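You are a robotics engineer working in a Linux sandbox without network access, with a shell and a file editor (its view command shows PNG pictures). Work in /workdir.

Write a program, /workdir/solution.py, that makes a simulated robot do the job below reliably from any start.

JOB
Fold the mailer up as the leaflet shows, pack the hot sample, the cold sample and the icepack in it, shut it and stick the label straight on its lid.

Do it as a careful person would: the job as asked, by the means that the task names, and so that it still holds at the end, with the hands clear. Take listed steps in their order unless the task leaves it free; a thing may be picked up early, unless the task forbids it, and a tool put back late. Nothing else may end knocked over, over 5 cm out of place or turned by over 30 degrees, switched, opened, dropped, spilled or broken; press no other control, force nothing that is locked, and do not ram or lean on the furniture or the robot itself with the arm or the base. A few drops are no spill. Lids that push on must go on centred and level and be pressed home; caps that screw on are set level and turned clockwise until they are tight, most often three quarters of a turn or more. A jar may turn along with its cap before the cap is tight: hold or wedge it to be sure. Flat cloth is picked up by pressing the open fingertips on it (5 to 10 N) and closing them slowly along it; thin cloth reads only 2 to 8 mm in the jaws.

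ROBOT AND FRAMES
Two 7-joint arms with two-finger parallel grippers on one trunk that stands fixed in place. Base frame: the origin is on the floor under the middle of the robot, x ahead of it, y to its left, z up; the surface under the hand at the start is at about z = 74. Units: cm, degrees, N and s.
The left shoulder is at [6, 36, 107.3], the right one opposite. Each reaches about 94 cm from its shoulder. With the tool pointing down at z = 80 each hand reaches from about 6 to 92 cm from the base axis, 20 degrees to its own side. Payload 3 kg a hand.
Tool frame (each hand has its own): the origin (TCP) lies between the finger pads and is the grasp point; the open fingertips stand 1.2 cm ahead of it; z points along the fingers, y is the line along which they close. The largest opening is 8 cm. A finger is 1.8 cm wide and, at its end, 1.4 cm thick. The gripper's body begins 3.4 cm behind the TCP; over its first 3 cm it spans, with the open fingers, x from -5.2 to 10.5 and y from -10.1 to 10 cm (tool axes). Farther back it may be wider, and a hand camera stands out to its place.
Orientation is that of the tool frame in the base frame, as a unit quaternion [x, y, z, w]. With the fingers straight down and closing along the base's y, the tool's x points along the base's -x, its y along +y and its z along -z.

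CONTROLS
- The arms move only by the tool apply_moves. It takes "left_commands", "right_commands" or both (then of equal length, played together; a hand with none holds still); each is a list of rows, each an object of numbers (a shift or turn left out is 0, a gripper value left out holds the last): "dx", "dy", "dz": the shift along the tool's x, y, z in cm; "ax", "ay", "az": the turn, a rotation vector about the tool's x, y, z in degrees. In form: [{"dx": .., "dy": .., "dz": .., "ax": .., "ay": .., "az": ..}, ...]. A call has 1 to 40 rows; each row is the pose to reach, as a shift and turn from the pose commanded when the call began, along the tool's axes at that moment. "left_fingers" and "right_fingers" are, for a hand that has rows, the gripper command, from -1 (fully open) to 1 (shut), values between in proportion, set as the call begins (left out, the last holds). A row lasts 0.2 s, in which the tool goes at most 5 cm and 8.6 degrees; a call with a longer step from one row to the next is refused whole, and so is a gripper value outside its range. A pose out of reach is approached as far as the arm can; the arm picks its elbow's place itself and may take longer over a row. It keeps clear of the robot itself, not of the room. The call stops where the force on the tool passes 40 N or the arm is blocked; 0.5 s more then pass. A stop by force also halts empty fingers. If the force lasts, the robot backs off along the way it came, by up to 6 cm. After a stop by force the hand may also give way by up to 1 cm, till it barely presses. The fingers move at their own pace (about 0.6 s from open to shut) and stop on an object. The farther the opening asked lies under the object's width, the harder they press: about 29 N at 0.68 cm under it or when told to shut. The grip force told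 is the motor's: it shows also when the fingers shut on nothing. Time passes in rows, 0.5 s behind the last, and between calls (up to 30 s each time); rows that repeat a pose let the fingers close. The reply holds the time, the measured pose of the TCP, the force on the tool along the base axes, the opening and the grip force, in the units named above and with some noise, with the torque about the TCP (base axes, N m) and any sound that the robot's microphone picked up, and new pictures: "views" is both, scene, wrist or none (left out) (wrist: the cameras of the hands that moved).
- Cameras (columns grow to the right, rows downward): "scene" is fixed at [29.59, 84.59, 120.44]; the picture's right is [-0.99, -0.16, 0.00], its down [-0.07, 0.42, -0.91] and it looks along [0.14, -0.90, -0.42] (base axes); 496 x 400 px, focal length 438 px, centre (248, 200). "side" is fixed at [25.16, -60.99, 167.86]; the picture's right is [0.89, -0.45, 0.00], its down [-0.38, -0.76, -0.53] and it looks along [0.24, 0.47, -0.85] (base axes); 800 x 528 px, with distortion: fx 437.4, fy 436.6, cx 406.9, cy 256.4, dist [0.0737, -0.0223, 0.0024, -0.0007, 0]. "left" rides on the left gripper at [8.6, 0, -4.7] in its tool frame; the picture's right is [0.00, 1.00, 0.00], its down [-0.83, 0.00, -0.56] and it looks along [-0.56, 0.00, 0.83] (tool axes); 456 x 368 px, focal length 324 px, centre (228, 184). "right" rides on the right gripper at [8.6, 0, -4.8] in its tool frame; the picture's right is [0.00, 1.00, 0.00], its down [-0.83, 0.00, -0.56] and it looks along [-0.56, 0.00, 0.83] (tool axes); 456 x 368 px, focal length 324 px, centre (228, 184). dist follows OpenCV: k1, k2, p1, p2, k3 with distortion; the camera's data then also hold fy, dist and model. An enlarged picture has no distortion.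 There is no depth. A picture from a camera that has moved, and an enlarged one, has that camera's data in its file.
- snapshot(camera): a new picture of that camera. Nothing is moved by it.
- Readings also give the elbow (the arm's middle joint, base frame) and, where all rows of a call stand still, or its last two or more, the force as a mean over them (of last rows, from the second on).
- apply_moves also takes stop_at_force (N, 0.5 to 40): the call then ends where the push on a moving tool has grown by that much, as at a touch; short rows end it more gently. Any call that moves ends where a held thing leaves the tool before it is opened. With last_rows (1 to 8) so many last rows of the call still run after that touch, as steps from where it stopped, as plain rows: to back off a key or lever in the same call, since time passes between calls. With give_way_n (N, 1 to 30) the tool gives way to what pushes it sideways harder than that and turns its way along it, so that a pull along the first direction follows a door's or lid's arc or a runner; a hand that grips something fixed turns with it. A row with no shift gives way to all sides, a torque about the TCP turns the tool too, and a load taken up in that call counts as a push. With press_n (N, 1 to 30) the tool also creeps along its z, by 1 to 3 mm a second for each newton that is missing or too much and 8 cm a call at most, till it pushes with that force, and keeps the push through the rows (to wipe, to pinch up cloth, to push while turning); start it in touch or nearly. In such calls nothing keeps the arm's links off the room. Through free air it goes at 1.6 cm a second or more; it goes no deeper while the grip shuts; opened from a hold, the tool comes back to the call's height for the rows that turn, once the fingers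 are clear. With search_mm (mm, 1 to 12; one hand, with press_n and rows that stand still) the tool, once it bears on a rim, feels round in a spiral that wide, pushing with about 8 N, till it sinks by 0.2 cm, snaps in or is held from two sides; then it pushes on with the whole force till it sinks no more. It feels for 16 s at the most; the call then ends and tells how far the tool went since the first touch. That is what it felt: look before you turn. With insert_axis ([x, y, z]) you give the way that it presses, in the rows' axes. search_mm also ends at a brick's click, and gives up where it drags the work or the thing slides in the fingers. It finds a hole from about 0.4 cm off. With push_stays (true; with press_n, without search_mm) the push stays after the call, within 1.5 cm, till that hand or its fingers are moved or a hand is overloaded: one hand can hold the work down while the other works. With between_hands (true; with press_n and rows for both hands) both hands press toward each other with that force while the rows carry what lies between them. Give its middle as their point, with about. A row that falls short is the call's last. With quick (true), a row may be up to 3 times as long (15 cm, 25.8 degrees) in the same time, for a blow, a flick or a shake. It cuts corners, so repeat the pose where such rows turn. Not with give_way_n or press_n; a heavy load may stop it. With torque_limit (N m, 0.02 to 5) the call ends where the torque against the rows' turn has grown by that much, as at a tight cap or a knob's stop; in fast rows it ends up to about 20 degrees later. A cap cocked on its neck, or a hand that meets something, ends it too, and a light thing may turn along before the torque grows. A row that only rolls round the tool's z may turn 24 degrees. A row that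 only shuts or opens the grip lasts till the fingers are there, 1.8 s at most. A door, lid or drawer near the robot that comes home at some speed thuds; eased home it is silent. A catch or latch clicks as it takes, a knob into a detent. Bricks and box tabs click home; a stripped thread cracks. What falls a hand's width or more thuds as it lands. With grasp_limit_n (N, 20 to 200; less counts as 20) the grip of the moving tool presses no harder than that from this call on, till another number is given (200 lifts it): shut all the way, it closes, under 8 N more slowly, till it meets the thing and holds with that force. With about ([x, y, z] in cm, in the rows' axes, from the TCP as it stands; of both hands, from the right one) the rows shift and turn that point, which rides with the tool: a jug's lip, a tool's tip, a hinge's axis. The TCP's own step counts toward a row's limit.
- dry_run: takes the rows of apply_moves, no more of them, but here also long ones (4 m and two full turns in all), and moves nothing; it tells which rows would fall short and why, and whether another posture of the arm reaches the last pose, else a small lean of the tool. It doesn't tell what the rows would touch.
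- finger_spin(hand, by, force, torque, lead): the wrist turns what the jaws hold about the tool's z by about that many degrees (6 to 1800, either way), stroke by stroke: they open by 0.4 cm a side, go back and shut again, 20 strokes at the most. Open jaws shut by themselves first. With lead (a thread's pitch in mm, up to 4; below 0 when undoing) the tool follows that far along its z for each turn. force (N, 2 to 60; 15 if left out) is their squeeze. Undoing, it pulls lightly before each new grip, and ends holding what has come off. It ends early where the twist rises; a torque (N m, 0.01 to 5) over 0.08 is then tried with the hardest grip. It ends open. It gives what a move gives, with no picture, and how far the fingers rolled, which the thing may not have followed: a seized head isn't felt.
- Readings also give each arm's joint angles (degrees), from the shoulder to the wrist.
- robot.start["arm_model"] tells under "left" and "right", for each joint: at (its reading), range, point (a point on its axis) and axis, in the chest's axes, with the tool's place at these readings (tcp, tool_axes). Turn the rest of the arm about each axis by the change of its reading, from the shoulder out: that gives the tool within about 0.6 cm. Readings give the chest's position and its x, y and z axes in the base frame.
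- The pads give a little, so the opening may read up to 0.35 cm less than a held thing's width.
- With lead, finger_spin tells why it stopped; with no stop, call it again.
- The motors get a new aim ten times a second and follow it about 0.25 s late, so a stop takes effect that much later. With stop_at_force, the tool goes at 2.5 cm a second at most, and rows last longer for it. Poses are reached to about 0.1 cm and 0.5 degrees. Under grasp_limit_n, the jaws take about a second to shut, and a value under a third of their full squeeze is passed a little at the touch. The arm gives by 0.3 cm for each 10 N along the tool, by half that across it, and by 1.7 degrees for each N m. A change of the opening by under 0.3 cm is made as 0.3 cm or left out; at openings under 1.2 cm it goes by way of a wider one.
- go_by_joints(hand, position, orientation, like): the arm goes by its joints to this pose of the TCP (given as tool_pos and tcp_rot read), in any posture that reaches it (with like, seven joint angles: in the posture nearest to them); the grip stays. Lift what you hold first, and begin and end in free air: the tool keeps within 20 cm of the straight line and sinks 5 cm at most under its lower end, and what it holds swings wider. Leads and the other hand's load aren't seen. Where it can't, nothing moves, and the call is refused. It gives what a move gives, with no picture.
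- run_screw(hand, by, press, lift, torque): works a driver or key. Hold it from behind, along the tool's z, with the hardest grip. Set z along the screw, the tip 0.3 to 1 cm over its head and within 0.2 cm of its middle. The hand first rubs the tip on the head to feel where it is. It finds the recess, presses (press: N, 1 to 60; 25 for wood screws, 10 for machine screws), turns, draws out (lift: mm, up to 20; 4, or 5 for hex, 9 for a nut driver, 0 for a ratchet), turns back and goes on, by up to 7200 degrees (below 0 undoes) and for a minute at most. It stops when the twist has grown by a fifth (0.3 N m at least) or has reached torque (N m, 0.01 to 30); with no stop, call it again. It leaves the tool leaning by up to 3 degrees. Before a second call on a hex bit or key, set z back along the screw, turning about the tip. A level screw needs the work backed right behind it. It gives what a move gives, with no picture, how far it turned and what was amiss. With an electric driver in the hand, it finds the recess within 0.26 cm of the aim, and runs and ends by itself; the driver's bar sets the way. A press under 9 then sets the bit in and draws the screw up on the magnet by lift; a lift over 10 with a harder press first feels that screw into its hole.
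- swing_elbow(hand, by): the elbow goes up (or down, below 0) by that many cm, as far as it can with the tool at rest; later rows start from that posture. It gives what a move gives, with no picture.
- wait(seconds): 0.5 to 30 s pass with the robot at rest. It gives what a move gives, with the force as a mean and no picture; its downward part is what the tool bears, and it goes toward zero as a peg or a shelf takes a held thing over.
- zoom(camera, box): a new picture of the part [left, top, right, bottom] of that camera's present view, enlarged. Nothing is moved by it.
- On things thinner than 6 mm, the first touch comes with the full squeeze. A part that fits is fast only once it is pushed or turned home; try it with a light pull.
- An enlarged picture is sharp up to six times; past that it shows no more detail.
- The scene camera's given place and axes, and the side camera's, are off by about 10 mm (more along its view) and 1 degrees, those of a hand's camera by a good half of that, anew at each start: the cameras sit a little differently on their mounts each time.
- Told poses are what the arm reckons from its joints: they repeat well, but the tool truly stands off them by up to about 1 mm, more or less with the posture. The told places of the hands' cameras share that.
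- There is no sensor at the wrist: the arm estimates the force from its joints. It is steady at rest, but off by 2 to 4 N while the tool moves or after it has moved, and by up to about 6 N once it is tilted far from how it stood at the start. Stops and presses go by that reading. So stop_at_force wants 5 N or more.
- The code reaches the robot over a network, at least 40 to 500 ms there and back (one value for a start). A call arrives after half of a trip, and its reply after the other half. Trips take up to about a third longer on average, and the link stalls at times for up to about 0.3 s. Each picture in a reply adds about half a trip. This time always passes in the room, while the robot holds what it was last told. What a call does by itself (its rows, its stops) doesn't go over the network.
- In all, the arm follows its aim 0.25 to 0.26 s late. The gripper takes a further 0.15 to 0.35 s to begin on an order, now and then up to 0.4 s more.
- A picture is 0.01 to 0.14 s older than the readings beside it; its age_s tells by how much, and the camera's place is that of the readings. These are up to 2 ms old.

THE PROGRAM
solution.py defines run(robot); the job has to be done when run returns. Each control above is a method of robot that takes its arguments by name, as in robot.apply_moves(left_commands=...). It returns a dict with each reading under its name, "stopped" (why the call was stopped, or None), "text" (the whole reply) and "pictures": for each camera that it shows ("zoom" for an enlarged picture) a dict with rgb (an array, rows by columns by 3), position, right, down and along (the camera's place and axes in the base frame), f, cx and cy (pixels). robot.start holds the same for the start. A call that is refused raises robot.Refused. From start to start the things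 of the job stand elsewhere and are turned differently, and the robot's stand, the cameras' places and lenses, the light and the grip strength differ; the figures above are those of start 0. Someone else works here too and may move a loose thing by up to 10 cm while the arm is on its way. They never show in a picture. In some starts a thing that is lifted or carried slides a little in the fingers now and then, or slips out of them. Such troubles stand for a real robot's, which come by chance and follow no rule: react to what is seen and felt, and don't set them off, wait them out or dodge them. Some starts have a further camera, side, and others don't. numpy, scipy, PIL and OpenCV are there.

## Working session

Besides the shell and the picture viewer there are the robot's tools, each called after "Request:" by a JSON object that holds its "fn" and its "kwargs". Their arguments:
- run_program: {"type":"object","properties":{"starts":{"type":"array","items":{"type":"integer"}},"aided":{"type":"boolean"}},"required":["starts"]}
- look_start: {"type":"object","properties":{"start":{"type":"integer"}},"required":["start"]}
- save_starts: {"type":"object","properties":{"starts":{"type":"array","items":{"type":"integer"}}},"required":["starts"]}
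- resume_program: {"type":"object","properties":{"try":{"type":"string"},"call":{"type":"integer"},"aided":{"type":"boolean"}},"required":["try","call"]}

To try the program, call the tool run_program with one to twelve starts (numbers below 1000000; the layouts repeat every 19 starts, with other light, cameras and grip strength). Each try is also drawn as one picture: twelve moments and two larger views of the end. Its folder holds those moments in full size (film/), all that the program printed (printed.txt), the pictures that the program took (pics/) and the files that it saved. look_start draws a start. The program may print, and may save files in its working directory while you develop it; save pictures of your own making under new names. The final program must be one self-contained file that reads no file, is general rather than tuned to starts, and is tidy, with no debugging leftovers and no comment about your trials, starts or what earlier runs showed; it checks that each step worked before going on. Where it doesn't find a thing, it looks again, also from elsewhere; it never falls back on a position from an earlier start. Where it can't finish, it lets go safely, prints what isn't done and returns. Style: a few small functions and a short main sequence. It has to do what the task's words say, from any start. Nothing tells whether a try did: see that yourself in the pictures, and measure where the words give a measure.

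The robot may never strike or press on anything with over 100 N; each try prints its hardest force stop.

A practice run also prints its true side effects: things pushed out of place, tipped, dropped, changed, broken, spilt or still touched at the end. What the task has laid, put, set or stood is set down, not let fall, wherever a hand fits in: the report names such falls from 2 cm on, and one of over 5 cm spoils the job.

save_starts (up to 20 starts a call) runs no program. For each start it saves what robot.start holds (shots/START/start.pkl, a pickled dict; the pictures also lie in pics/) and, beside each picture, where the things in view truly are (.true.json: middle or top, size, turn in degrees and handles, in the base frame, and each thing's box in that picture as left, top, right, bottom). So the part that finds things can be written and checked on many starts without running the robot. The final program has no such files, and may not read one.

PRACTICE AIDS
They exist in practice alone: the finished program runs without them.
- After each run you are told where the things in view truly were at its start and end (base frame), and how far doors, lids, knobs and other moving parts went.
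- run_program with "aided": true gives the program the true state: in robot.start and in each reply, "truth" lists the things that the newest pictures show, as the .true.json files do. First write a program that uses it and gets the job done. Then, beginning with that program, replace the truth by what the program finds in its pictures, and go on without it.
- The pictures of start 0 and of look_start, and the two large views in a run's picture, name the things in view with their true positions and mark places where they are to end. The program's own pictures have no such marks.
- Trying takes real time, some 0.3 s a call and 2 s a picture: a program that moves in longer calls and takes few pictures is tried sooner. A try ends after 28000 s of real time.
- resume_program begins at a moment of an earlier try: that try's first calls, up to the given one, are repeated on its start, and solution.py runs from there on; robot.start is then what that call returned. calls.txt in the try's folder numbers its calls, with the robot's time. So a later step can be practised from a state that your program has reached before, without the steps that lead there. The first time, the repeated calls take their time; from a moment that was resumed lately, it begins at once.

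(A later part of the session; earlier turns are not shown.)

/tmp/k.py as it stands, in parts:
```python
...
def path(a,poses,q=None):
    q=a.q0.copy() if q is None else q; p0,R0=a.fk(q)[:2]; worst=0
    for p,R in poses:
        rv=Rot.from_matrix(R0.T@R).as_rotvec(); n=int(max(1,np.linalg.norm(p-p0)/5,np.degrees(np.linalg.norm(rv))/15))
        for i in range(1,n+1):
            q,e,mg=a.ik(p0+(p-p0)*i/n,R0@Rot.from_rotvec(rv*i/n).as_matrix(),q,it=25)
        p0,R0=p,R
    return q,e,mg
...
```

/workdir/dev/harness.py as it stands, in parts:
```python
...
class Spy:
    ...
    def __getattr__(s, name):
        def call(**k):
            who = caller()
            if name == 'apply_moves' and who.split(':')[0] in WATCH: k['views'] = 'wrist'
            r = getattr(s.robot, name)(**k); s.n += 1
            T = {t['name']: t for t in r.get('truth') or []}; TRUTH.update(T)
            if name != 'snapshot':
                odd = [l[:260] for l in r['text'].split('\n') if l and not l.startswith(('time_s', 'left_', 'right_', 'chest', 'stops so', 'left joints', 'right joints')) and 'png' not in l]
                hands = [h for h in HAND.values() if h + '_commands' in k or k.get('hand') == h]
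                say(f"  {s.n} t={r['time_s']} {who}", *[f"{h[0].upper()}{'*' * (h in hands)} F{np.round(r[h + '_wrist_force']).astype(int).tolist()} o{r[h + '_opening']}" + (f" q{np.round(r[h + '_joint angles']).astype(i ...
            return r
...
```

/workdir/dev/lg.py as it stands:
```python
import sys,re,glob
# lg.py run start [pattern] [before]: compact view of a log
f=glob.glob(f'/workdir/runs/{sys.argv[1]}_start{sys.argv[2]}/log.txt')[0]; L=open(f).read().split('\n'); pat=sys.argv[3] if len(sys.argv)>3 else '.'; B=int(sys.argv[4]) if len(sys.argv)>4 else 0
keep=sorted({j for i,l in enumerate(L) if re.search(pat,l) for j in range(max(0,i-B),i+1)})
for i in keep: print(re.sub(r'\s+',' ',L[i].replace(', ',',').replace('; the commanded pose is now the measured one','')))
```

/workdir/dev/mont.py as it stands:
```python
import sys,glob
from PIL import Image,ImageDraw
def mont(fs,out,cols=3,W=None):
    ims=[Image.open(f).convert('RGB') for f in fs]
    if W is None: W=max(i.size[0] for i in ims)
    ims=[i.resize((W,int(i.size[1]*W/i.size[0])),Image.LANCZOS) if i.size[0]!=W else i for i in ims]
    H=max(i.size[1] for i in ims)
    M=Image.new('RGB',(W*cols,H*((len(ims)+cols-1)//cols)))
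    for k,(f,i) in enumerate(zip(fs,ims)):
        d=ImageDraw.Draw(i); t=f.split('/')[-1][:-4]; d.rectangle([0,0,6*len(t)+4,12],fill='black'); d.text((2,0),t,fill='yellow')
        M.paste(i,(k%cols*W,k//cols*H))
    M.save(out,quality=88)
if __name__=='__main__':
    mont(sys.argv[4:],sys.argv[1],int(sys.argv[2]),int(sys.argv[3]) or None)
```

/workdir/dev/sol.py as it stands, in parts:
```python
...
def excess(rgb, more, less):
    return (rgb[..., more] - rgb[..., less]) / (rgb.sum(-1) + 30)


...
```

```bash
cd /workdir/dev; cat mock.py; cat mockall.sh; cat post.py; cat /tmp/tr.py; cat kin.py
```

```text
"""Kinematic dry run of sol.py with drawn pictures."""
import sys,json,glob,os; sys.path.insert(0,'/workdir/dev')
from kin import ARM,Rot
import numpy as np,cv2,pickle
import sol as S
from sol import Frame,lying,rectangle,BLANK,TABLE,UP
np.set_printoptions(precision=1,suppress=True,linewidth=200)
def follow(a,q,p,R):
    q=np.array(q,float); p0,R0,_,_=a.fk(q); rv=Rot.from_matrix(R@R0.T).as_rotvec()
    n=int(max(np.linalg.norm(p-p0)/2.5,np.degrees(np.linalg.norm(rv))/4))+1
    for i in range(1,n+1):
        pt=p0+(p-p0)*i/n; Rt=Rot.from_rotvec(rv*i/n).as_matrix()@R0
        for k in range(5):
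            pp,RR,P,A=a.fk(q); e=np.r_[(pt-pp)/100,Rot.from_matrix(Rt@RR.T).as_rotvec()]
            if np.linalg.norm(e)<3e-4: break
            J=np.vstack([np.cross(A,pp-P).T/100,A.T]); W=np.ones(7)
            for _ in range(2):
                JW=J*W; d=np.degrees(W*(JW.T@np.linalg.solve(JW@JW.T+(1e-4 if W.all() else 3e-3)*np.eye(6),e))); d*=min(1,6/(abs(d).max()+1e-9))
                hit=(q+d>a.lim[:,1])|(q+d<a.lim[:,0])
                if not hit.any(): break
                W[hit]=0
            q=np.clip(q+d,a.lim[:,0],a.lim[:,1])
    return q
def boxpts(x0,x1,y0,y1,h0,h1):
    g=lambda a,b:np.linspace(a,b,max(2,int((b-a)/1.5)+1))
    return np.array([(x,y,1.2-h) for x in g(x0,x1) for y in g(y0,y1) for h in g(h0,h1) if x in(x0,x1) or y in(y0,y1) or h in (h0,h1)])
BODY=np.vstack([boxpts(-2.1,2.1,-10.2,10.2,4.6,7),boxpts(-3.1,3.1,-10.2,10.2,7,11.5),boxpts(-5.2,-2.7,-1.6,1.6,5.7,9.2),boxpts(7.4,11,-1.3,1.3,5.1,8.8),boxpts(-3.6,3.6,-3.6,3.6,11.5,24)])
def hand(f,w): return f.origin+np.vstack([BODY,boxpts(-.9,.9,w/2,w/2+1.4,0,4.6),boxpts(-.9,.9,-w/2-1.4,-w/2,0,4.6)])@f.axes.T
def boxdist(P,f,half,z0,z1):
    L=f.local(P); d=np.c_[abs(L[:,:2])-half,np.maximum(z0-P[:,2],P[:,2]-z1)]
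    return (np.linalg.norm(d.clip(0),axis=1)+d.max(1).clip(None,0)).min()
def segd(a,b,c,d):
    t=np.linspace(0,1,10)[:,None]; return np.linalg.norm((a+(b-a)*t)[:,None]-(c+(d-c)*t)[None],axis=2).min()
def stack():
    f=sys._getframe(2); o=[]
    while f: o.append((f.f_code.co_name,f.f_lineno,f.f_locals)); f=f.f_back
    return o
class Mock:
    class Refused(Exception): pass
    def __init__(s,k):
        th={}
        for f in glob.glob(f'/workdir/shots/{k}/pics/*.true.json'):
            for t in json.load(open(f))['things']: th[t['name']]=t
        st=pickle.load(open(f'/workdir/shots/{k}/start.pkl','rb')); L=lambda n,a=0,z=TABLE:lying(*th[n]['centre'][:2],th[n]['yaw']+a,z)
        if 'sample tray' not in th:
            th['sample tray']=dict(centre=[55,42],yaw=0)
        s.tray=L('sample tray')
        for n,d in (('hot sample',-7.5),('cold sample',0),('icepack',7.5)):
            th.setdefault(n,dict(centre=s.tray.at(0,d,0),yaw=s.tray.heading))
        s.blank=L('mailer',90); s.label=L('label',90,81.5); s.feeder=s.label.shifted(3.3); s.items={n:L(n) for n in('hot sample','cold sample','icepack')}
        lim=min(s.blank.spread(BLANK)[:,0].min()+0.6,s.tray.spread(rectangle(-7.5,7.5,-12,12))[:,0].min()); s.edge=max(x for x in(23,28,33) if x<=lim or x==23)
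        s.q={h:np.array(st[h+'_joint angles']) for h in('left','right')}; s.w={h:8.0 for h in s.q}; s.shut={h:False for h in s.q}
        s.cmd={h:Frame(st[h+'_tool_pos'],Rot.from_quat(st[h+'_tcp_rot']).as_matrix()) for h in s.q}; s.t=0; s.step=-1; s.worst={}; s.start=s.reply(); s.trace=[]; s.calls=0
    def reply(s,text=''):
        r=dict(time_s=s.t,stopped=None,text=text)
        for h,f in s.cmd.items():
            r.update({h+'_tool_pos':f.origin,h+'_tcp_rot':Rot.from_matrix(f.axes).as_quat(),h+'_opening':s.w[h],h+'_gripper_force':30*s.shut[h],h+'_joint angles':s.q[h],h+'_wrist_force':[0,0,0]})
        return r
    def low(s,key,val,where):
        if val<s.worst.get((s.step,key),(1e9,))[0]: s.worst[s.step,key]=(val,where)
    def check(s,hands,where):
        H={h:hand(s.cmd[h],s.w[h]) for h in s.q}; K={h:ARM[h].fk(s.q[h]) for h in s.q}
        for h in hands:
            a=ARM[h]; q=s.q[h]; mg=np.minimum(q-a.lim[:,0],a.lim[:,1]-q); c=h[0].upper()
            s.low('joint'+c,mg.min(),f'{where} q{mg.argmin()+1}'); s.low('reach'+c,-np.linalg.norm(K[h][0]-s.cmd[h].origin)-0.3*np.degrees(Rot.from_matrix(K[h][1].T@s.cmd[h].axes).magnitude()),where)
            if s.step<13 or h=='left': s.low('feeder',min(boxdist(H[h],s.feeder,(5.9,6),74,81.5),boxdist(H[h],s.label,(5,3),81.3,81.6)),where)
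            if not 8<=s.step<=10: s.low('tray',min([boxdist(H[h],s.tray,(7.5,12),74,74.9)]+[boxdist(H[h],f,(4.1,2.2),74,76.1) for f in s.items.values()]),where)
            P=np.vstack([H[h],K[h][2][5]+[5,0,0]]); P=P[(abs(P[:,1])<35)&(P[:,2]<101)]
            if len(P): s.low('leaflet',(s.edge+46+0.5*(P[:,2]-74)-P[:,0]).min(),where)
            if 8<=s.step<=10: s.low('box',boxdist(H[h],s.job.box,(6.1,10.5),74,80.6) if 'put_in' not in where else 9,where); s.low('lid',boxdist(H[h],s.job.box.shifted(8.2),(2,14.6),84,92),where)
            s.trace.append((s.step,h,s.cmd[h],s.w[h],s.job.box))
        s.low('elbow',K['right'][2][3][1]+58,where)
        if np.linalg.norm(s.cmd['left'].origin-s.cmd['right'].origin)<32: s.low('hands',np.linalg.norm(H['left'][::2,None]-H['right'][None,::2],axis=2).min(),where)
        A,B=K['left'][2],K['right'][2]; s.low('wrists',min(segd(A[i],A[j],B[k],B[l]) for i,j in((3,5),(5,6)) for k,l in((3,5),(5,6))),where)
    def where(s):
        st=[x for x in stack() if x[0] not in('send','move','go','both','grip','apply_moves','go_by_joints','regroup','pinch')]; return f'{st[0][0]}:{st[0][1]}',{x[0]:x[2] for x in stack()}
    def apply_moves(s,**k):
        where,ctx=s.where(); hands=[h for h in s.q if h+'_commands' in k]; n=len(k[hands[0]+'_commands']); assert n<=40; base=dict(s.cmd); s.calls+=1
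        for h in s.q:
            if h+'_fingers' in k:
                assert h in hands and -1<=k[h+'_fingers']<=1; s.w[h]=4*(1-k[h+'_fingers']); s.shut[h]=s.w[h]==0
                if s.shut[h]: s.w[h]=0.28 if 'pinch' in ctx else 0.96 if 'lock_flap' in ctx else 0.66 if 'crease_wings' in ctx else ctx['pack']['thing'].width if 'pack' in ctx else 0
                if s.shut[h] and 'pack' in ctx: del s.items[ctx['pack']['thing'].name]
        for i in range(n):
            for h in hands:
                r=k[h+'_commands'][i]; f=Frame(base[h].at(r['dx'],r['dy'],r['dz']),base[h].axes@S.rotation([r['ax'],r['ay'],r['az']],1)); d=s.cmd[h].apart(f); assert d[0]<5 and d[1]<8.6,d
                s.cmd[h]=f; s.q[h]=follow(ARM[h],s.q[h],f.origin,f.axes)
            s.check(hands,where)
        s.t+=0.2*n+0.8
        return s.reply('heard: click' if 'lock_flap' in ctx else '')
    def go_by_joints(s,hand,position,orientation,like):
        f=Frame(position,Rot.from_quat(orientation).as_matrix()); q=ARM[hand].ik(f.origin,f.axes,like,pref=np.array(like,float))[0]; s.t+=1.5+abs(q-s.q[hand]).max()/50; s.q[hand]=q; s.cmd[hand]=f; s.check([hand],s.where()[0]); s.calls+=1
        return s.reply()
    def snapshot(s,camera):
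        f=s.cmd[camera]; pic=dict(position=f.at(8.6,0,-4.7),right=f.v,down=f.axes@[-.829,0,-.559],along=f.axes@[-.559,0,.829],f=324,cx=228,cy=184,rgb=np.zeros((368,456,3),np.uint8)); v=S.View(pic,np.zeros(6)); cam=v.camera()
        im=np.zeros((368*3,456*3,3),np.uint8); im[:]=(200,165,110)
        def draw(P,col,hull=False):
            if not hull: P=np.vstack([np.linspace(a,b,40) for a,b in zip(P,np.roll(P,-1,0))])
            P=P[cam.local(P)[:,2]>1]
            if len(P)<3: return
            q=np.int32((v.project(P)+0.5)*3*16-8); cv2.fillPoly(im,[cv2.convexHull(q) if hull else q],col,shift=4)
        def solid(f,poly,z0,z1,col): P=f.spread(poly); draw(np.vstack([np.c_[P[:,:2],np.full(len(P),z)] for z in(z0,z1)]),col,True)
        draw(lying(0,0).spread(rectangle(0,s.edge,-70,70)),(90,90,92)); draw(lying(0,0).spread(rectangle(s.edge+47,s.edge+60,-21,21)),(220,220,220))
        solid(s.tray,rectangle(-7.5,7.5,-12,12),74,74.9,(210,212,212))
        for n,f in s.items.items():
            t={'h':S.HOT,'c':S.COLD,'i':S.ICEPACK}[n[0]]
            for p in t.patches: draw(f.spread(p)+(t.top-74)*UP,{'h':(200,60,60),'c':(60,100,200),'i':(60,170,170)}[n[0]])
        B=(55,95,160)
        if s.step<=1: draw(s.blank.spread(BLANK)+0.28*UP,B)
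        else:
            b=s.blank=s.blank if s.step>7 else s.job.box; solid(b,rectangle(-6.04,6.04,-10.44,10.44),74.14,80.5,B)
            if s.step<12: draw(np.array([b.at(*p) for p in((5.9,9.2,6.4),(7.6,14.6,11),(9.8,9.2,17.3),(9.8,-9.2,17.3),(7.6,-14.6,11),(5.9,-9.2,6.4))]),B)
        solid(s.feeder,rectangle(-5.9,5.9,-6,6),74,81.5,(60,65,78))
        if s.step==15: draw(S.label_place(s.blank).spread(rectangle(-5,5,-3,3)),(225,225,225))
        elif s.step<14 and not(s.step==13 and s.shut['right']): draw(s.label.spread(rectangle(-5,5,-3,3)),(225,225,225))
        pic['rgb']=cv2.resize(im,(456,368),interpolation=cv2.INTER_AREA); s.t+=0.5
        return dict(s.reply(),pictures={camera:pic})
LIM=dict(jointL=2,jointR=2,reachL=-0.3,reachR=-0.3,feeder=1.5,tray=0.8,leaflet=1.5,elbow=-2,hands=0.2,wrists=14.5,box=0.8,lid=1)
def play(k,verbose=False,last=99):
    m=Mock(k); job=m.job=S.Job(m); shove=S.shove; notes=[]
    def shoved(job,goal):
        route=job.room.route((job.box.x,job.box.y,job.box.heading),(goal.x+1.5,goal.y,0))
        g=[min(boxdist(lying(*p).spread(S.along(BLANK)[0])+0.1*UP,f,h,70,80) for f,h in((m.tray,(7.5,12)),(m.feeder,(5.9,6)))) for p in [(job.box.x,job.box.y,job.box.heading),*route]]
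        notes.append(f'shovegap {g[0]:.1f}>{min(g[1:]):.1f}'); shove(job,goal); m.blank=goal
    S.shove=shoved; times=[]
    for m.step,(name,step) in enumerate(S.STEPS[:last]):
        try: step(job)
        except S.Trouble as e: notes.append(f'FAIL {name} {e}'); break
        if m.step==6: m.blank=job.box
        times.append(round(m.t))
    S.shove=shove; st=[b for i,b in sorted({t[0]:t[4] for t in m.trace if t[0] in(1,2,3,4,7)}.items())]; st+=st[-1:]*(5-len(st))
    flap=np.array([boxdist(f.spread(S.along(o)[0])+0.1*UP,m.tray,(7.5,12),70,80) for f,o in zip(st,(BLANK,S.EARS_PLAN[1],S.EARS_PLAN[1],S.ROLLING_PLAN))])
    print(f'{k}: edge {m.edge}/{job.room.edge} {[(round(float(b.x)),round(float(b.y),1)) for b in st]} t={m.t:.0f} calls={m.calls} flapgap {flap}',*notes,'|','; '.join(f'{i} {key} {v:.1f} {w}' for (i,key),(v,w) in sorted(m.worst.items()) if v<LIM[key] and not(i==7 and key in('jointR','reachR','wrists'))),times if verbose else '',flush=True)
    return m
if __name__=='__main__':
    for k in map(int,sys.argv[1:]): play(k,len(sys.argv)==2)
export OMP_NUM_THREADS=1; cd /workdir; (python3 dev/mock.py 16 0 1 2 3 4 5 6 7 8 > /tmp/m1.txt 2>&1 &  python3 dev/mock.py 9 10 11 12 13 14 15 17 18 > /tmp/m2.txt 2>&1; wait); cat /tmp/m1.txt /tmp/m2.txt
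import sys; sys.path.insert(0,'/workdir/dev')
import mock as M, sol as S, numpy as np
from kin import ARM,Rot
from sol import *
def family(h,f,q0,n=14):
    a=ARM[h]; q=a.ik(f.origin,f.axes,q0,pref=np.array(q0,float))[0]; out=[q]
    for sg in(1,-1):
        q=out[0] if sg==1 else out[0]; prev=None; acc=0; q=np.array(out[0] if sg==1 else first); first=np.array(out[0]) if sg==1 else first
        for i in range(400):
            p,R,P,A=a.fk(q); J=np.vstack([np.cross(A,p-P).T/30,A.T]); nv=np.linalg.svd(J)[2][-1]
            nv*=np.sign(nv@prev) if prev is not None else sg; prev=nv; e0=P[3]
            q=M.follow(a,q+1.5*nv,f.origin,f.axes); acc+=np.linalg.norm(a.fk(q)[2][3]-e0)
            if min((q-a.lim[:,0]).min(),(a.lim[:,1]-q).min())<2 or a.fk(q)[2][3][2]<112: break
            if acc>5: acc=0; out.append(q) if sg==1 else out.insert(0,q)
    return out
def cut(poses):
    o=[poses[0]]
    for g in poses[1:]:
        l=o[-1]; n=max(1,int(np.ceil((np.array(l.apart(g))/(4.8,8.3)).max()))); o+=[l.towards(g,(k+1)/n) for k in range(n)]
    return o
def test(h,poses,like):
    a=ARM[h]; poses=cut(poses); q=a.ik(poses[0].origin,poses[0].axes,like,pref=np.array(like,float))[0]; mg=999; err=0; ey=99; sp=0; which=0
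    for f in poses:
        q1=M.follow(a,q,f.origin,f.axes); sp=max(sp,abs(q1-q).max()); q=q1; p,R,P,A=a.fk(q); m=np.minimum(q-a.lim[:,0],a.lim[:,1]-q)
        if m.min()<mg: mg,which=m.min(),m.argmin()+1
        err=max(err,np.linalg.norm(p-f.origin)); ey=min(ey,P[3][1] if h=='right' else -P[3][1])
    return mg,which,err,ey,sp,q
def scan(h,paths,q0):
    for like in family(h,paths[0][0],q0):
        R=[test(h,p,like) for p in paths]; w=min(R,key=lambda r:r[0])
        print(np.round(like).astype(int).tolist(),'elbow',ARM[h].fk(like)[2][3].round(0),'margin %.0f q%d err %.1f elbow %.0f speed %.0f'%(w[0],w[1],max(r[2] for r in R),min(r[3] for r in R),max(r[4] for r in R)),'end',np.round(R[0][5]).astype(int).tolist(),flush=True)
def tuck(box):
    def flap(lid_angle,bend,out=4.3):
        lid=lidded(box,lid_angle); crease=lid.at(FRONT,-3,WALL+CREASE+LID)
        return Frame(crease+out*lid.w,lid.tool(RIGHT,90,18)).turned(box.v,-bend,crease)
    return [Frame(box.at(3,-14,33),box.tool(RIGHT,70,10)),flap(90,0,10),flap(90,0),*[flap(min(90+b*.5625,135),b) for b in range(8,121,8)],*[flap(135-10*s,120-50*s) for s in np.linspace(0,1,7)[1:]],flap(120,65,10),Frame(box.at(3,-27,28),box.tool(RIGHT,60,10))]
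def peel(l):
    u=label_end(l,3.3,-10,4.4); return [u.shifted(w=-5).moved(5*UP),u.shifted(w=-4),u,label_end(l,3.3,48),label_end(l,16,48)]
def stick(box):
    l=label_place(box); return [label_end(l,10,52,lean=45).moved(6*UP),label_end(l,10,52,lean=45),label_end(l,4.5,37,lean=45),lower_pad(l,-4.35,2,4.2,-3),touching(l.at(3.3,0,0),l.tool(RIGHT,90)),touching(l.at(-3.3,0,10),l.tool(RIGHT,90))]
if __name__=='__main__':
    print('tuck'); scan('right',[tuck(lying(46,y)) for y in(0,-7,4)],[39,-13,-14,135,7,54,-49])
    L=[M.Mock(k).label for k in (16,0,2,6,8,9,10,12,13,14,18,4)]
    print('peel'); scan('right',[peel(l) for l in L],CAMERA_OUT)
    print('stick'); scan('right',[stick(lying(46,y)) for y in(0,-7,4)],CAMERA_OUT)
import sys; sys.path.insert(0,'/workdir/dev')
import mock as M, sol as S, numpy as np
from kin import ARM
k,a,b=map(int,sys.argv[1:4]); hands=sys.argv[4:] or ['left','right']
o=M.Mock.reply; last={}
def rp(s,text=''):
    if a<=s.step<=b:
        for h in hands:
            q=np.round(s.q[h]).astype(int).tolist()
            if last.get(h)!=q:
                last[h]=q; K=ARM[h].fk(s.q[h]); print(s.step,'%s:%d'%[x[:2] for x in M.stack() if x[0] not in('send','move','go','both','grip','apply_moves','go_by_joints','regroup','pinch')][0],h[0],q,'tcp',s.cmd[h].origin.round(0),'z',s.cmd[h].w.round(1),'wrist',K[2][5].round(0),'elbow',K[2][3].round(0),'err %.1f'%np.linalg.norm(K[0]-s.cmd[h].origin))
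    return o(s,text)
M.Mock.reply=rp
M.play(k,True,b+1)
import numpy as np,pickle
from scipy.spatial.transform import Rotation as Rot
S=pickle.load(open('/workdir/shots/0/start.pkl','rb'))
AM=S['arm_model']; CH=np.array([0,0,107.3])
def rodr(a,t):
    K=np.array([[0,-a[2],a[1]],[a[2],0,-a[0]],[-a[1],a[0],0]]); return np.eye(3)+np.sin(t)*K+(1-np.cos(t))*K@K
class Arm:
    def __init__(s,h):
        m=AM[h]; s.h=h; s.q0=np.array(m['at']); s.lim=np.array(m['range']); s.pt=np.array(m['point'])+CH
        s.ax=np.array(m['axis']); s.ax/=np.linalg.norm(s.ax,axis=1)[:,None]; s.tcp=np.array(m['tcp'])+CH; s.R0=np.array(m['tool_axes']).T
    def fk(s,q):
        R=np.eye(3); t=np.zeros(3); P=[];A=[]
        for i in range(7):
            P.append(R@s.pt[i]+t); A.append(R@s.ax[i])
            r=rodr(s.ax[i],np.radians(q[i]-s.q0[i])); t=t+R@(s.pt[i]-r@s.pt[i]); R=R@r
        return R@s.tcp+t,R@s.R0,np.array(P),np.array(A)
    def ik(s,p,R,q=None,it=60,pref=None):
        q=(s.q0 if q is None else np.array(q,float)).copy(); mid=s.lim.mean(1); half=(s.lim[:,1]-s.lim[:,0])/2
        for k in range(it):
            pp,RR,P,A=s.fk(q)
            e=np.r_[(p-pp)/30,Rot.from_matrix(R@RR.T).as_rotvec()]
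            J=np.vstack([np.cross(A,pp-P).T/30,A.T])
            Ji=J.T@np.linalg.inv(J@J.T+1e-4*np.eye(6))
            x=(q-mid)/half; g=-0.5*x**7
            if pref is not None: g=g+0.05*np.radians(pref-q)
            d=Ji@e+(np.eye(7)-Ji@J)@g*(1 if k<it-8 else 0)
            d*=min(1,0.3/(np.abs(d).max()+1e-9))
            q=np.clip(q+np.degrees(d),s.lim[:,0],s.lim[:,1])
        pp,RR,P,A=s.fk(q)
        return q,np.linalg.norm(p-pp)+np.degrees(Rot.from_matrix(R@RR.T).magnitude())*0.3,min((q-s.lim[:,0]).min(),(s.lim[:,1]-q).min())
ARM={h:Arm(h) for h in('left','right')}
if __name__=='__main__':
    np.set_printoptions(precision=1,suppress=True,linewidth=200)
    print(ARM['right'].fk([31.0, -0.3, 12.4, 137.3, 24.0, 70.9, 29.5])[:3])
    print(ARM['left'].fk([-78.1, -96.3, 78.9, 125.5, 82.8, 110.3, 118.7])[0])
    exec(open('/workdir/dev/lib0.py').read()); exec(open('/workdir/dev/lib1.py').read())
    np.set_printoptions(precision=0,suppress=True,linewidth=200)
    a=ARM['right']
    for x in (35,45,55):
      for nm,ax in (('toward robot',[0,-1,0]),('away',[0,1,0]),('to own side',[1,0,0]),('to other side',[-1,0,0])):
        out=[]
        q=None
        for lean in (0,20,40,60,80):
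            R=rot(ax,lean)@frame(-Z,x=[-1,0,0]); q,e,mg=a.ik(np.array([x,0,80.]),R,q); out.append(f'{lean}:{e:.1f}/{mg:.0f}')
        print(x,nm,out,q)
```

```bash
cd /workdir; rm -f runs/095*/steps.pkl; sed -i "s/'left joints', 'right joints')) and 'png' not in l/'left joints', 'right joints', 'head pan', 'hardest press')) and 'png' not in l and 'hardest press' not in l and 'head pan' not in l/" dev/harness.py; for s in 0 2; do echo == $s; python3 dev/lg.py 095 $s 'no way' 5 | cut -c1-330; done; echo; python3 dev/lg.py 095 12 'find|MISSED' | cut -c1-200; ls runs/095_start12/pics | head -60
```

```text
== 0
 78 t=150.9 peel_label:1002 g:1203 L F[0,-1,1] o5.11 R* F[2,1,-1] o1.26 q[69,-50,-121,146,-139,-1,-39] e-64 box[-6.2 -4.2 0.1] -27.0 tilt0 
 79 t=153.0 peel_label:1002 g:1203 L F[0,0,0] o5.11 R* F[7,3,5] o0.03 q[69,-51,-121,146,-140,-1,-39] e-64 box[-6.2 -4.2 0.1] -27.0 tilt0 
 80 t=156.5 peel_label:1003 g:1203 L F[0,0,1] o5.11 R* F[2,0,-2] o0.03 q[70,-39,-113,147,-130,-7,-36] e-60 box[-6.2 -4.2 0.1] -27.0 tilt0 
 81 t=158.4 peel_label:1004 g:1203 L F[-1,0,0] o5.11 R* F[3,0,-2] o0.03 q[70,-30,-109,145,-125,-13,-32] e-56 box[-6.2 -4.2 0.1] -27.0 tilt0 
STEP 7 peel off the label call=82 t=158.4 box[-6.2 -4.2 0.1] -27.0 tilt0 hot[ 0.4 -5.4 1.1]/-180/0 col[ 0.3 -0.5 1.1]/178/0 ice[0. 5.1 1.1]/179/0 (np.float64(23.25),np.float64(46.0),np.float64(0.0))
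TROUBLE it found no way there; nothing moved
== 2
 78 t=120.5 peel_label:1002 g:1203 L F[1,0,0] o5.09 R* F[-1,2,0] o1.28 q[64,-55,-116,150,-143,9,-31] e-64 box[ -5. -11.1 0.1] -10.0 tilt0 
 79 t=122.3 peel_label:1002 g:1203 L F[1,0,0] o5.09 R* F[-1,2,2] o0.04 q[64,-55,-117,150,-144,9,-32] e-64 box[ -5. -11.1 0.1] -10.0 tilt0 
 80 t=125.5 peel_label:1003 g:1203 L F[0,-1,0] o5.09 R* F[-1,1,0] o0.04 q[63,-44,-107,150,-132,3,-30] e-61 box[ -5. -11.1 0.1] -10.0 tilt0 
 81 t=127.1 peel_label:1004 g:1203 L F[1,-1,0] o5.09 R* F[-1,1,-2] o0.04 q[63,-35,-102,149,-124,-3,-29] e-57 box[ -5. -11.1 0.1] -10.0 tilt0 
STEP 7 peel off the label call=82 t=127.1 box[ -5. -11.1 0.1] -10.0 tilt0 hot[ 0.4 -5.3 1.1]/-178/0 col[ 0.5 -0.6 1.1]/-177/0 ice[0.1 5.1 1.1]/178/0 (np.float64(23.25),np.float64(46.0),np.float64(0.0))
TROUBLE it found no way there; nothing moved

 find mailer [ 51.34 -16.05 5. ] 0.81 err[-1.06 0.05 -2. ]
STEP 0 find the mailer call=7 t=5.7 box[-0. -0.1 0.1] 0.0 tilt0 (np.float64(33.25),np.float64(52.4),np.float64(-16.0))
 find cold sample [ 55.6 23.7 -117. ] 0.75 err[-0.3 -0.1 -3. ]
 find cold sample [ 56.74 25.89 -99. ] 0.42 err[ 0.84 2.09 15. ]
MISSED pack the cold sample the cold sample has been moved
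 find cold sample [ 55.65 23.65 -117. ] 0.76 err[-0.25 -0.15 -3. ]
 find cold sample [ 56.74 25.89 -99. ] 0.42 err[ 0.84 2.09 15. ]
MISSED pack the cold sample the cold sample has been moved
 find cold sample [ 55.6 23.7 -117. ] 0.74 err[-0.3 -0.1 -3. ]
 find cold sample [ 56.74 25.87 -99. ] 0.42 err[ 0.84 2.07 15. ]
MISSED pack the cold sample the cold sample has been moved
 find cold sample [ 55.6 23.7 -117. ] 0.79 err[-0.3 -0.1 -3. ]
 find cold sample [ 56.69 25.79 -99. ] 0.42 err[ 0.79 1.99 15. ]
MISSED pack the cold sample the cold sample has been moved
000_left.json
000_left.png
000_right.json
000_right.png
000_scene.json
000_scene.png
000_side.json
000_side.png
001_side.json
001_side.png
003_left.json
003_left.png
004_right.json
004_right.png
007_left.json
007_left.png
008_right.json
008_right.png
009_scene.json
009_scene.png
010_side.json
010_side.png
014_scene.json
014_scene.png
015_side.json
015_side.png
023_scene.json
023_scene.png
024_side.json
024_side.png
028_scene.json
028_scene.png
029_side.json
029_side.png
033_left.json
033_left.png
035_left.json
035_left.png
040_left.json
040_left.png
043_left.json
043_left.png
048_left.json
048_left.png
050_left.json
050_left.png
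055_left.json
055_left.png
058_left.json
058_left.png
059_scene.json
059_scene.png
060_side.json
060_side.png
```

```bash
cd /workdir; python3 dev/lg.py 095 2 'pack|put_in|STEP' | cut -c1-260 | tail -24; cat runs/095_start2/printed.txt | tail -20 | cut -c1-400; ls runs/095_start14/pics | head -12
```

```text
 45 t=69.0 pack:838 g:1203 L* F[0,-1,1] o6.19 q[5,17,1,162,-3,2,-100] e34 R F[1,3,0] o7.97 box[ -5. -11.1 0.1] -10.0 tilt0 
 46 t=70.8 pack:839 g:1203 L* F[0,-1,1] o3.91 q[5,17,1,162,-3,2,-100] e34 R F[1,3,0] o7.97 box[ -5. -11.1 0.1] -10.0 tilt0 
 47 t=74.6 pack:843 g:1203 L* F[1,0,0] o3.91 q[13,1,1,160,0,20,14] e34 R F[0,2,-1] o7.97 box[ -5. -11.1 0.1] -10.0 tilt0 
 48 t=77.0 put_in:817 pack:845 L* F[0,-1,0] o3.91 q[39,27,2,131,-16,18,56] e22 R F[1,1,0] o7.97 box[ -5. -11.1 0.1] -10.0 tilt0 
 49 t=78.4 put_in:818 pack:845 L* F[0,-1,3] o3.91 q[40,30,1,131,-16,16,56] e21 R F[1,1,0] o7.97 box[ -5. -11.1 0.1] -10.0 tilt0 
 50 t=82.2 put_in:819 pack:845 L* F[1,0,-1] o4.61 q[18,-4,-3,162,-6,16,20] e35 R F[0,2,0] o7.97 box[ -5. -11.1 0.1] -10.0 tilt0 
STEP 4 pack the cold sample call=50 t=82.2 box[ -5. -11.1 0.1] -10.0 tilt0 hot[ 0.4 -5.3 1.1]/-178/0 col[ 0.4 -0.1 1.1]/-179/0 (np.float64(23.25),np.float64(46.0),np.float64(0.0))
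 53 t=83.3 pack:825 g:1203 L F[1,0,0] o4.61 R* F[0,2,0] o7.97 q[66,-59,-42,161,-34,62,-13] e-60 box[ -5. -11.1 0.1] -10.0 tilt0 
 54 t=84.9 search:513 pack:826 L* F[0,0,1] o7.99 q[13,5,-10,115,2,88,2] e35 R F[-1,2,0] o7.97 box[ -5. -11.1 0.1] -10.0 tilt0 
 find icepack [33.62 33.43 74. ] 0.78 err[-0.08 -0.17 0. ]
 56 t=88.4 pack:833 g:1203 L* F[0,-2,1] o6.19 q[17,-6,-12,171,-8,26,-94] e36 R F[-1,2,-1] o7.97 box[ -5. -11.1 0.1] -10.0 tilt0 
 find icepack [33.68 33.8 76. ] 0.92 err[-0.02 0.2 2. ]
 58 t=89.5 pack:837 g:1203 L* F[0,-1,0] o6.19 q[17,6,-11,171,1,10,-100] e34 R F[-1,2,-1] o7.97 box[ -5. -11.1 0.1] -10.0 tilt0 
 59 t=90.9 pack:838 g:1203 L* F[-2,1,4] o6.17 q[8,13,-1,171,7,0,-104] e34 R F[0,1,-2] o7.97 box[ -5. -11.1 0.1] -10.0 tilt0 
 60 t=92.7 pack:839 g:1203 L* F[0,1,4] o4.39 q[10,13,-2,171,7,0,-103] e34 R F[-1,1,-1] o7.97 box[ -5. -11.1 0.1] -10.0 tilt0 
 61 t=96.4 pack:843 g:1203 L* F[0,-1,-1] o4.39 q[22,0,-10,160,0,20,12] e34 R F[0,0,0] o7.97 box[ -5. -11.1 0.1] -10.0 tilt0 
 62 t=98.6 put_in:817 pack:845 L* F[0,-1,1] o4.39 q[45,25,-6,133,-21,26,60] e22 R F[0,1,-2] o7.97 box[ -5. -11.1 0.1] -10.0 tilt0 
 63 t=99.8 put_in:818 pack:845 L* F[0,-2,5] o4.39 q[45,27,-6,132,-21,24,60] e21 R F[0,1,-1] o7.97 box[ -5. -11.1 0.1] -10.0 tilt0 
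 64 t=103.6 put_in:819 pack:845 L* F[0,-3,-1] o5.09 q[31,-3,-16,158,-30,24,43] e35 R F[0,1,-1] o7.97 box[ -5. -11.1 0.1] -10.0 tilt0 
STEP 5 pack the icepack call=64 t=103.6 box[ -5. -11.1 0.1] -10.0 tilt0 hot[ 0.4 -5.3 1.1]/-178/0 col[ 0.5 -0.6 1.1]/-177/0 ice[0.1 5.1 1.1]/178/0 (np.float64(23.25),np.float64(46.0),np.float64(0.0))
STEP 6 after call=67 t=106.3 box[ -5. -11.1 0.1] -10.0 tilt0 hot[ 0.4 -5.3 1.1]/-178/0 col[ 0.5 -0.6 1.1]/-177/0 ice[0.1 5.1 1.1]/178/0 (np.float64(23.25),np.float64(46.0),np.float64(0.0))
STEP 7 peel off the label call=82 t=127.1 box[ -5. -11.1 0.1] -10.0 tilt0 hot[ 0.4 -5.3 1.1]/-178/0 col[ 0.5 -0.6 1.1]/-177/0 ice[0.1 5.1 1.1]/178/0 (np.float64(23.25),np.float64(46.0),np.float64(0.0))
STEP 8 stick the label on call=85 t=129.4 box[ -5. -11.1 0.1] -10.0 tilt0 hot[ 0.4 -5.3 1.1]/-178/0 col[ 0.5 -0.6 1.1]/-177/0 ice[0.1 5.1 1.1]/178/0 (np.float64(23.25),np.float64(46.0),np.float64(0.0))
STEP 9 reach call=91 t=132.7 box[ -5. -11.1 0.1] -10.0 tilt0 hot[ 0.4 -5.3 1.1]/-178/0 col[ 0.5 -0.6 1.1]/-177/0 ice[0.1 5.1 1.1]/178/0 (np.float64(23.25),np.float64(46.0),np.float64(0.0))
trouble it found no way there; nothing moved
000_left.json
000_left.png
000_right.json
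000_right.png
000_scene.json
000_scene.png
000_side.json
000_side.png
001_side.json
001_side.png
003_left.json
003_left.png
```

```bash
cd /workdir; python3 dev/mont.py /tmp/a.jpg 3 1500 runs/095_start12/pics/040_left.png runs/095_start12/pics/043_left.png runs/095_start14/pics/003_left.png runs/095_start14/pics/004_right.png runs/095_start14/pics/007_left.png runs/095_start14/pics/008_right.png; ls runs/095_start14/pics | sed -n 10,20p;  python3 dev/lg.py 095 2 'regroup|peel_label|search|pack:825' | cut -c1-160
```

```text
001_side.png
003_left.json
003_left.png
004_right.json
004_right.png
007_left.json
007_left.png
008_right.json
008_right.png
009_scene.json
009_scene.png
 10 t=8.8 regroup:205 prep:1193 L F[0,-2,0] o7.99 R* F[-1,1,0] o7.99 q[18,-24,-4,154,-2,50,16] e-38 box[ -5. -11.1 0.1] -10.0 tilt0 
 11 t=11.3 regroup:205 prep:1194 L* F[0,-1,0] o7.99 q[32,1,9,151,73,23,-117] e30 R F[0,1,-1] o7.99 box[ -5. -11.1 0.1] -10.0 tilt0 
 21 t=32.9 regroup:205 crease_tuck:871 L F[0,0,0] o7.99 R* F[1,-1,0] o4.99 q[67,-59,-42,161,-34,62,-13] e-60 box[ -5. -11.1 0.1] -10.0 tilt0 
 25 t=38.4 pack:825 g:1203 L F[0,-2,1] o3.02 R* F[0,0,1] o7.97 q[67,-59,-42,161,-34,62,-13] e-60 box[ -5. -11.1 0.1] -10.0 tilt0 
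 26 t=40.2 search:513 pack:826 L* F[0,-1,0] o7.99 q[5,5,-2,115,2,89,3] e35 R F[0,1,0] o7.97 box[ -5. -11.1 0.1] -10.0 tilt0 
 39 t=60.9 pack:825 g:1203 L F[1,-1,0] o4.61 R* F[0,0,-1] o7.97 q[66,-59,-42,161,-34,62,-13] e-60 box[ -5. -11.1 0.1] -10.0 tilt0 
 40 t=62.6 search:513 pack:826 L* F[0,-1,0] o7.99 q[-1,5,4,115,1,89,3] e36 R F[0,0,-1] o7.97 box[ -5. -11.1 0.1] -10.0 tilt0 
 53 t=83.3 pack:825 g:1203 L F[1,0,0] o4.61 R* F[0,2,0] o7.97 q[66,-59,-42,161,-34,62,-13] e-60 box[ -5. -11.1 0.1] -10.0 tilt0 
 54 t=84.9 search:513 pack:826 L* F[0,0,1] o7.99 q[13,5,-10,115,2,88,2] e35 R F[-1,2,0] o7.97 box[ -5. -11.1 0.1] -10.0 tilt0 
 70 t=108.0 search:513 peel_label:991 L F[0,0,0] o5.09 R* F[-2,0,1] o7.97 q[55,18,-67,102,10,99,-16] e-30 box[ -5. -11.1 0.1] -10.0 tilt0 
 72 t=112.6 regroup:205 peel_label:994 L F[0,0,0] o5.09 R* F[0,2,1] o7.97 q[40,-26,-86,153,-130,-16,-23] e-51 box[ -5. -11.1 0.1] -10.0 tilt0 
 73 t=113.9 peel_label:995 g:1203 L F[0,-1,1] o5.09 R* F[-1,2,-1] o4.37 q[58,-51,-115,153,-142,5,-33] e-63 box[ -5. -11.1 0.1] -10.0 tilt0 
 75 t=115.3 peel_label:999 g:1203 L F[0,0,0] o5.09 R* F[-1,-1,-2] o4.37 q[66,-58,-119,148,-146,10,-32] e-65 box[ -5. -11.1 0.1] -10.0 tilt0 
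 76 t=117.1 peel_label:1000 g:1203 L F[0,0,0] o5.09 R* F[-2,3,0] o4.37 q[65,-55,-116,149,-143,9,-31] e-64 box[ -5. -11.1 0.1] -10.0 tilt0 
 77 t=118.9 peel_label:1002 g:1203 L F[1,0,0] o5.09 R* F[-2,3,0] o2.77 q[64,-55,-116,150,-143,9,-31] e-64 box[ -5. -11.1 0.1] -10.0 tilt0 
 78 t=120.5 peel_label:1002 g:1203 L F[1,0,0] o5.09 R* F[-1,2,0] o1.28 q[64,-55,-116,150,-143,9,-31] e-64 box[ -5. -11.1 0.1] -10.0 tilt0 
 79 t=122.3 peel_label:1002 g:1203 L F[1,0,0] o5.09 R* F[-1,2,2] o0.04 q[64,-55,-117,150,-144,9,-32] e-64 box[ -5. -11.1 0.1] -10.0 tilt0 
 80 t=125.5 peel_label:1003 g:1203 L F[0,-1,0] o5.09 R* F[-1,1,0] o0.04 q[63,-44,-107,150,-132,3,-30] e-61 box[ -5. -11.1 0.1] -10.0 tilt0 
 81 t=127.1 peel_label:1004 g:1203 L F[1,-1,0] o5.09 R* F[-1,1,-2] o0.04 q[63,-35,-102,149,-124,-3,-29] e-57 box[ -5. -11.1 0.1] -10.0 tilt0 
 88 t=132.7 regroup:205 reach_test:1198 L* F[1,0,2] o6.59 q[6,26,-1,81,0,73,5] e34 R F[0,0,1] o1.53 box[ -5. -11.1 0.1] -10.0 tilt0 
```

View /tmp/a.jpg

```text
read_image /tmp/a.jpg failed: ret.returncode=1, ret.stderr=b'convert: the picture is 4500x2420 pixels; each side may be at most 4096\n'
```

```bash
cd /workdir; python3 dev/mont.py /tmp/a.jpg 3 456 runs/095_start12/pics/040_left.png runs/095_start12/pics/043_left.png runs/095_start14/pics/003_left.png runs/095_start14/pics/004_right.png runs/095_start14/pics/007_left.png runs/095_start14/pics/008_right.png
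```

```text
(no output)
```

View /tmp/a.jpg

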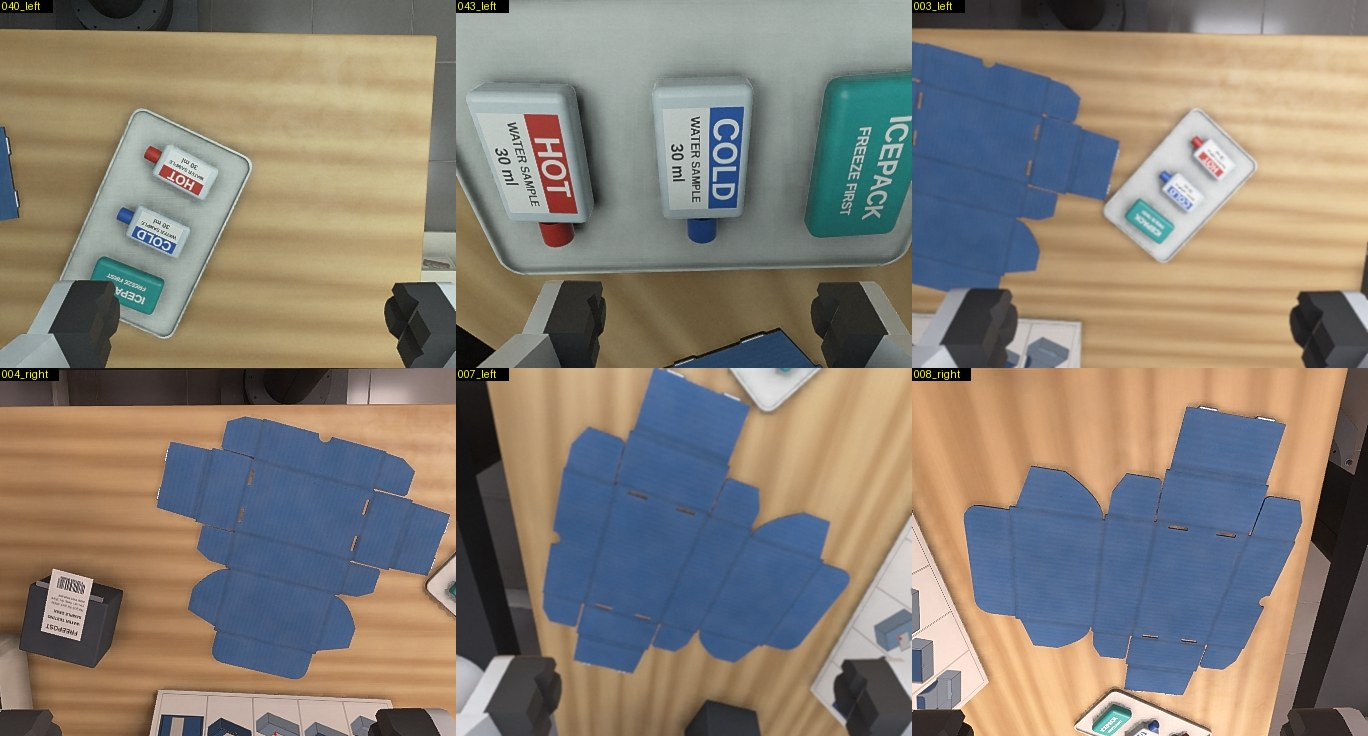

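```bash
cd /workdir; cat > /tmp/c1.py <<'E'
import glob,cv2,numpy as np,sys
sys.path.insert(0,'dev'); import sol as S
np.set_printoptions(precision=3,suppress=True,linewidth=200)
for d in sorted(glob.glob('runs/094_start*'))+sorted(glob.glob('runs/095_start*')):
    o=[]
    for h in('left','right'):
        f=sorted(glob.glob(d+f'/pics/*_{h}.png'))[1]; im=cv2.GaussianBlur(cv2.imread(f)[...,::-1].astype(np.float32),(0,0),0.7); e=S.excess(im,0,2)
        w=e[e>0.09]; c=e[e<-0.12]; g=e[(e>-0.08)&(e<0.085)&(im.min(-1)>120)]; fl=e[:15][(e[:15]<0.1)&(e[:15]>-0.1)]
        o.append(f'{h[0]} wood{np.percentile(w,[2,50])} card{np.percentile(c,[50,98]) if len(c) else ""} white{np.percentile(g,[50,90]) if len(g) else ""} floor{np.percentile(fl,[50,95]) if len(fl) else ""}')
    print(d[5:],*o)
im=cv2.imread('runs/095_start12/pics/043_left.png')[...,::-1]; print(im[230,245],im[150,285],im[100,270],im[360,300],im[232,100])
im=cv2.imread('runs/095_start12/pics/040_left.png')[...,::-1]; print(im[215,125],im[245,150],im[180,5])
E
python3 /tmp/c1.py
```

```text
094_start0 l wood[0.097 0.131] card[-0.229 -0.147] white[-0.011  0.01 ] floor[0.004 0.084] r wood[0.111 0.151] card[-0.218 -0.158] white[0.014 0.035] floor[0.051 0.096]
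094_start1 l wood[0.094 0.129] card[-0.221 -0.155] white[-0.008  0.015] floor[0.009 0.028] r wood[0.103 0.152] card[-0.214 -0.158] white[0.001 0.022] floor[0.013 0.039]
094_start11 l wood[0.095 0.129] card[-0.229 -0.159] white[-0.012  0.012] floor[0.002 0.029] r wood[0.103 0.144] card[-0.223 -0.164] white[-0.006  0.011] floor[0.007 0.036]
094_start12 l wood[0.102 0.134] card[-0.227 -0.156] white[-0.01   0.017] floor[0.005 0.016] r wood[0.096 0.13 ] card[-0.235 -0.168] white[-0.018  0.004] floor[-0.002  0.023]
094_start2 l wood[0.096 0.132] card[-0.23  -0.147] white[-0.011  0.01 ] floor[0.01  0.094] r wood[0.107 0.15 ] card[-0.214 -0.153] white[0.011 0.025] floor[0.021 0.093]
094_start3 l wood[0.094 0.125] card[-0.228 -0.15 ] white[-0.009  0.013] floor[0.003 0.029] r wood[0.114 0.164] card[-0.204 -0.16 ] white[0.015 0.033] floor[0.029 0.06 ]
094_start4 l wood[0.098 0.139] card[-0.226 -0.158] white[-0.008  0.014] floor[0.011 0.075] r wood[0.108 0.139] card[-0.227 -0.154] white[0.003 0.021] floor[0.015 0.056]
094_start5 l wood[0.098 0.134] card[-0.23  -0.153] white[-0.01   0.012] floor[0.001 0.015] r wood[0.098 0.131] card[-0.236 -0.174] white[-0.014  0.019] floor[-0.007  0.014]
094_start7 l wood[0.097 0.14 ] card[-0.216 -0.157] white[0.006 0.021] floor[0.017 0.047] r wood[0.102 0.142] card[-0.224 -0.158] white[-0.005  0.028] floor[0.004 0.033]
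094_start9 l wood[0.092 0.124] card[-0.236 -0.167] white[-0.008  0.069] floor[0.026 0.097] r wood[0.097 0.131] card[-0.24  -0.166] white[-0.011  0.014] floor[0.063 0.099]
095_start0 l wood[0.096 0.131] card[-0.229 -0.146] white[-0.011  0.009] floor[-0.001  0.028] r wood[0.108 0.151] card[-0.218 -0.159] white[0.014 0.037] floor[0.024 0.054]
095_start12 l wood[0.102 0.135] card[-0.227 -0.153] white[-0.01   0.017] floor[0.008 0.038] r wood[0.096 0.129] card[-0.235 -0.162] white[-0.019  0.003] floor[-0.002  0.03 ]
095_start13 l wood[0.107 0.163] card[-0.185 -0.139] white[0.035 0.046] floor[0.053 0.075] r wood[0.094 0.136] card[-0.23  -0.163] white[-0.009  0.046] floor[0.009 0.038]
095_start14 l wood[0.096 0.138] card[-0.221 -0.154] white[-0.001  0.018] floor[0.014 0.045] r wood[0.096 0.19 ] card[-0.178 -0.145] white[0.051 0.065] floor[0.07  0.093]
095_start2 l wood[0.095 0.132] card[-0.23 -0.15] white[-0.011  0.009] floor[0.004 0.037] r wood[0.106 0.15 ] card[-0.214 -0.151] white[0.008 0.025] floor[0.024 0.06 ]
095_start4 l wood[0.098 0.139] card[-0.226 -0.16 ] white[-0.008  0.014] floor[0.005 0.047] r wood[0.106 0.14 ] card[-0.226 -0.155] white[-0.001  0.023] floor[0.006 0.05 ]
095_start6 l wood[0.092 0.116] card[-0.239 -0.15 ] white[-0.016  0.076] floor[-0.007  0.018] r wood[0.093 0.116] card[-0.253 -0.172] white[-0.031  0.076] floor[-0.021  0.01 ]
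095_start9 l wood[0.092 0.123] card[-0.235 -0.165] white[-0.008  0.073] floor[-0.003  0.035] r wood[0.097 0.131] card[-0.24  -0.167] white[-0.014  0.004] floor[0.004 0.04 ]
[27 51 94] [161 181 199] [157 173 175] [42 67 93] [117  37  31]
[ 59  94 154] [169 188 206] [ 56  85 118]
```

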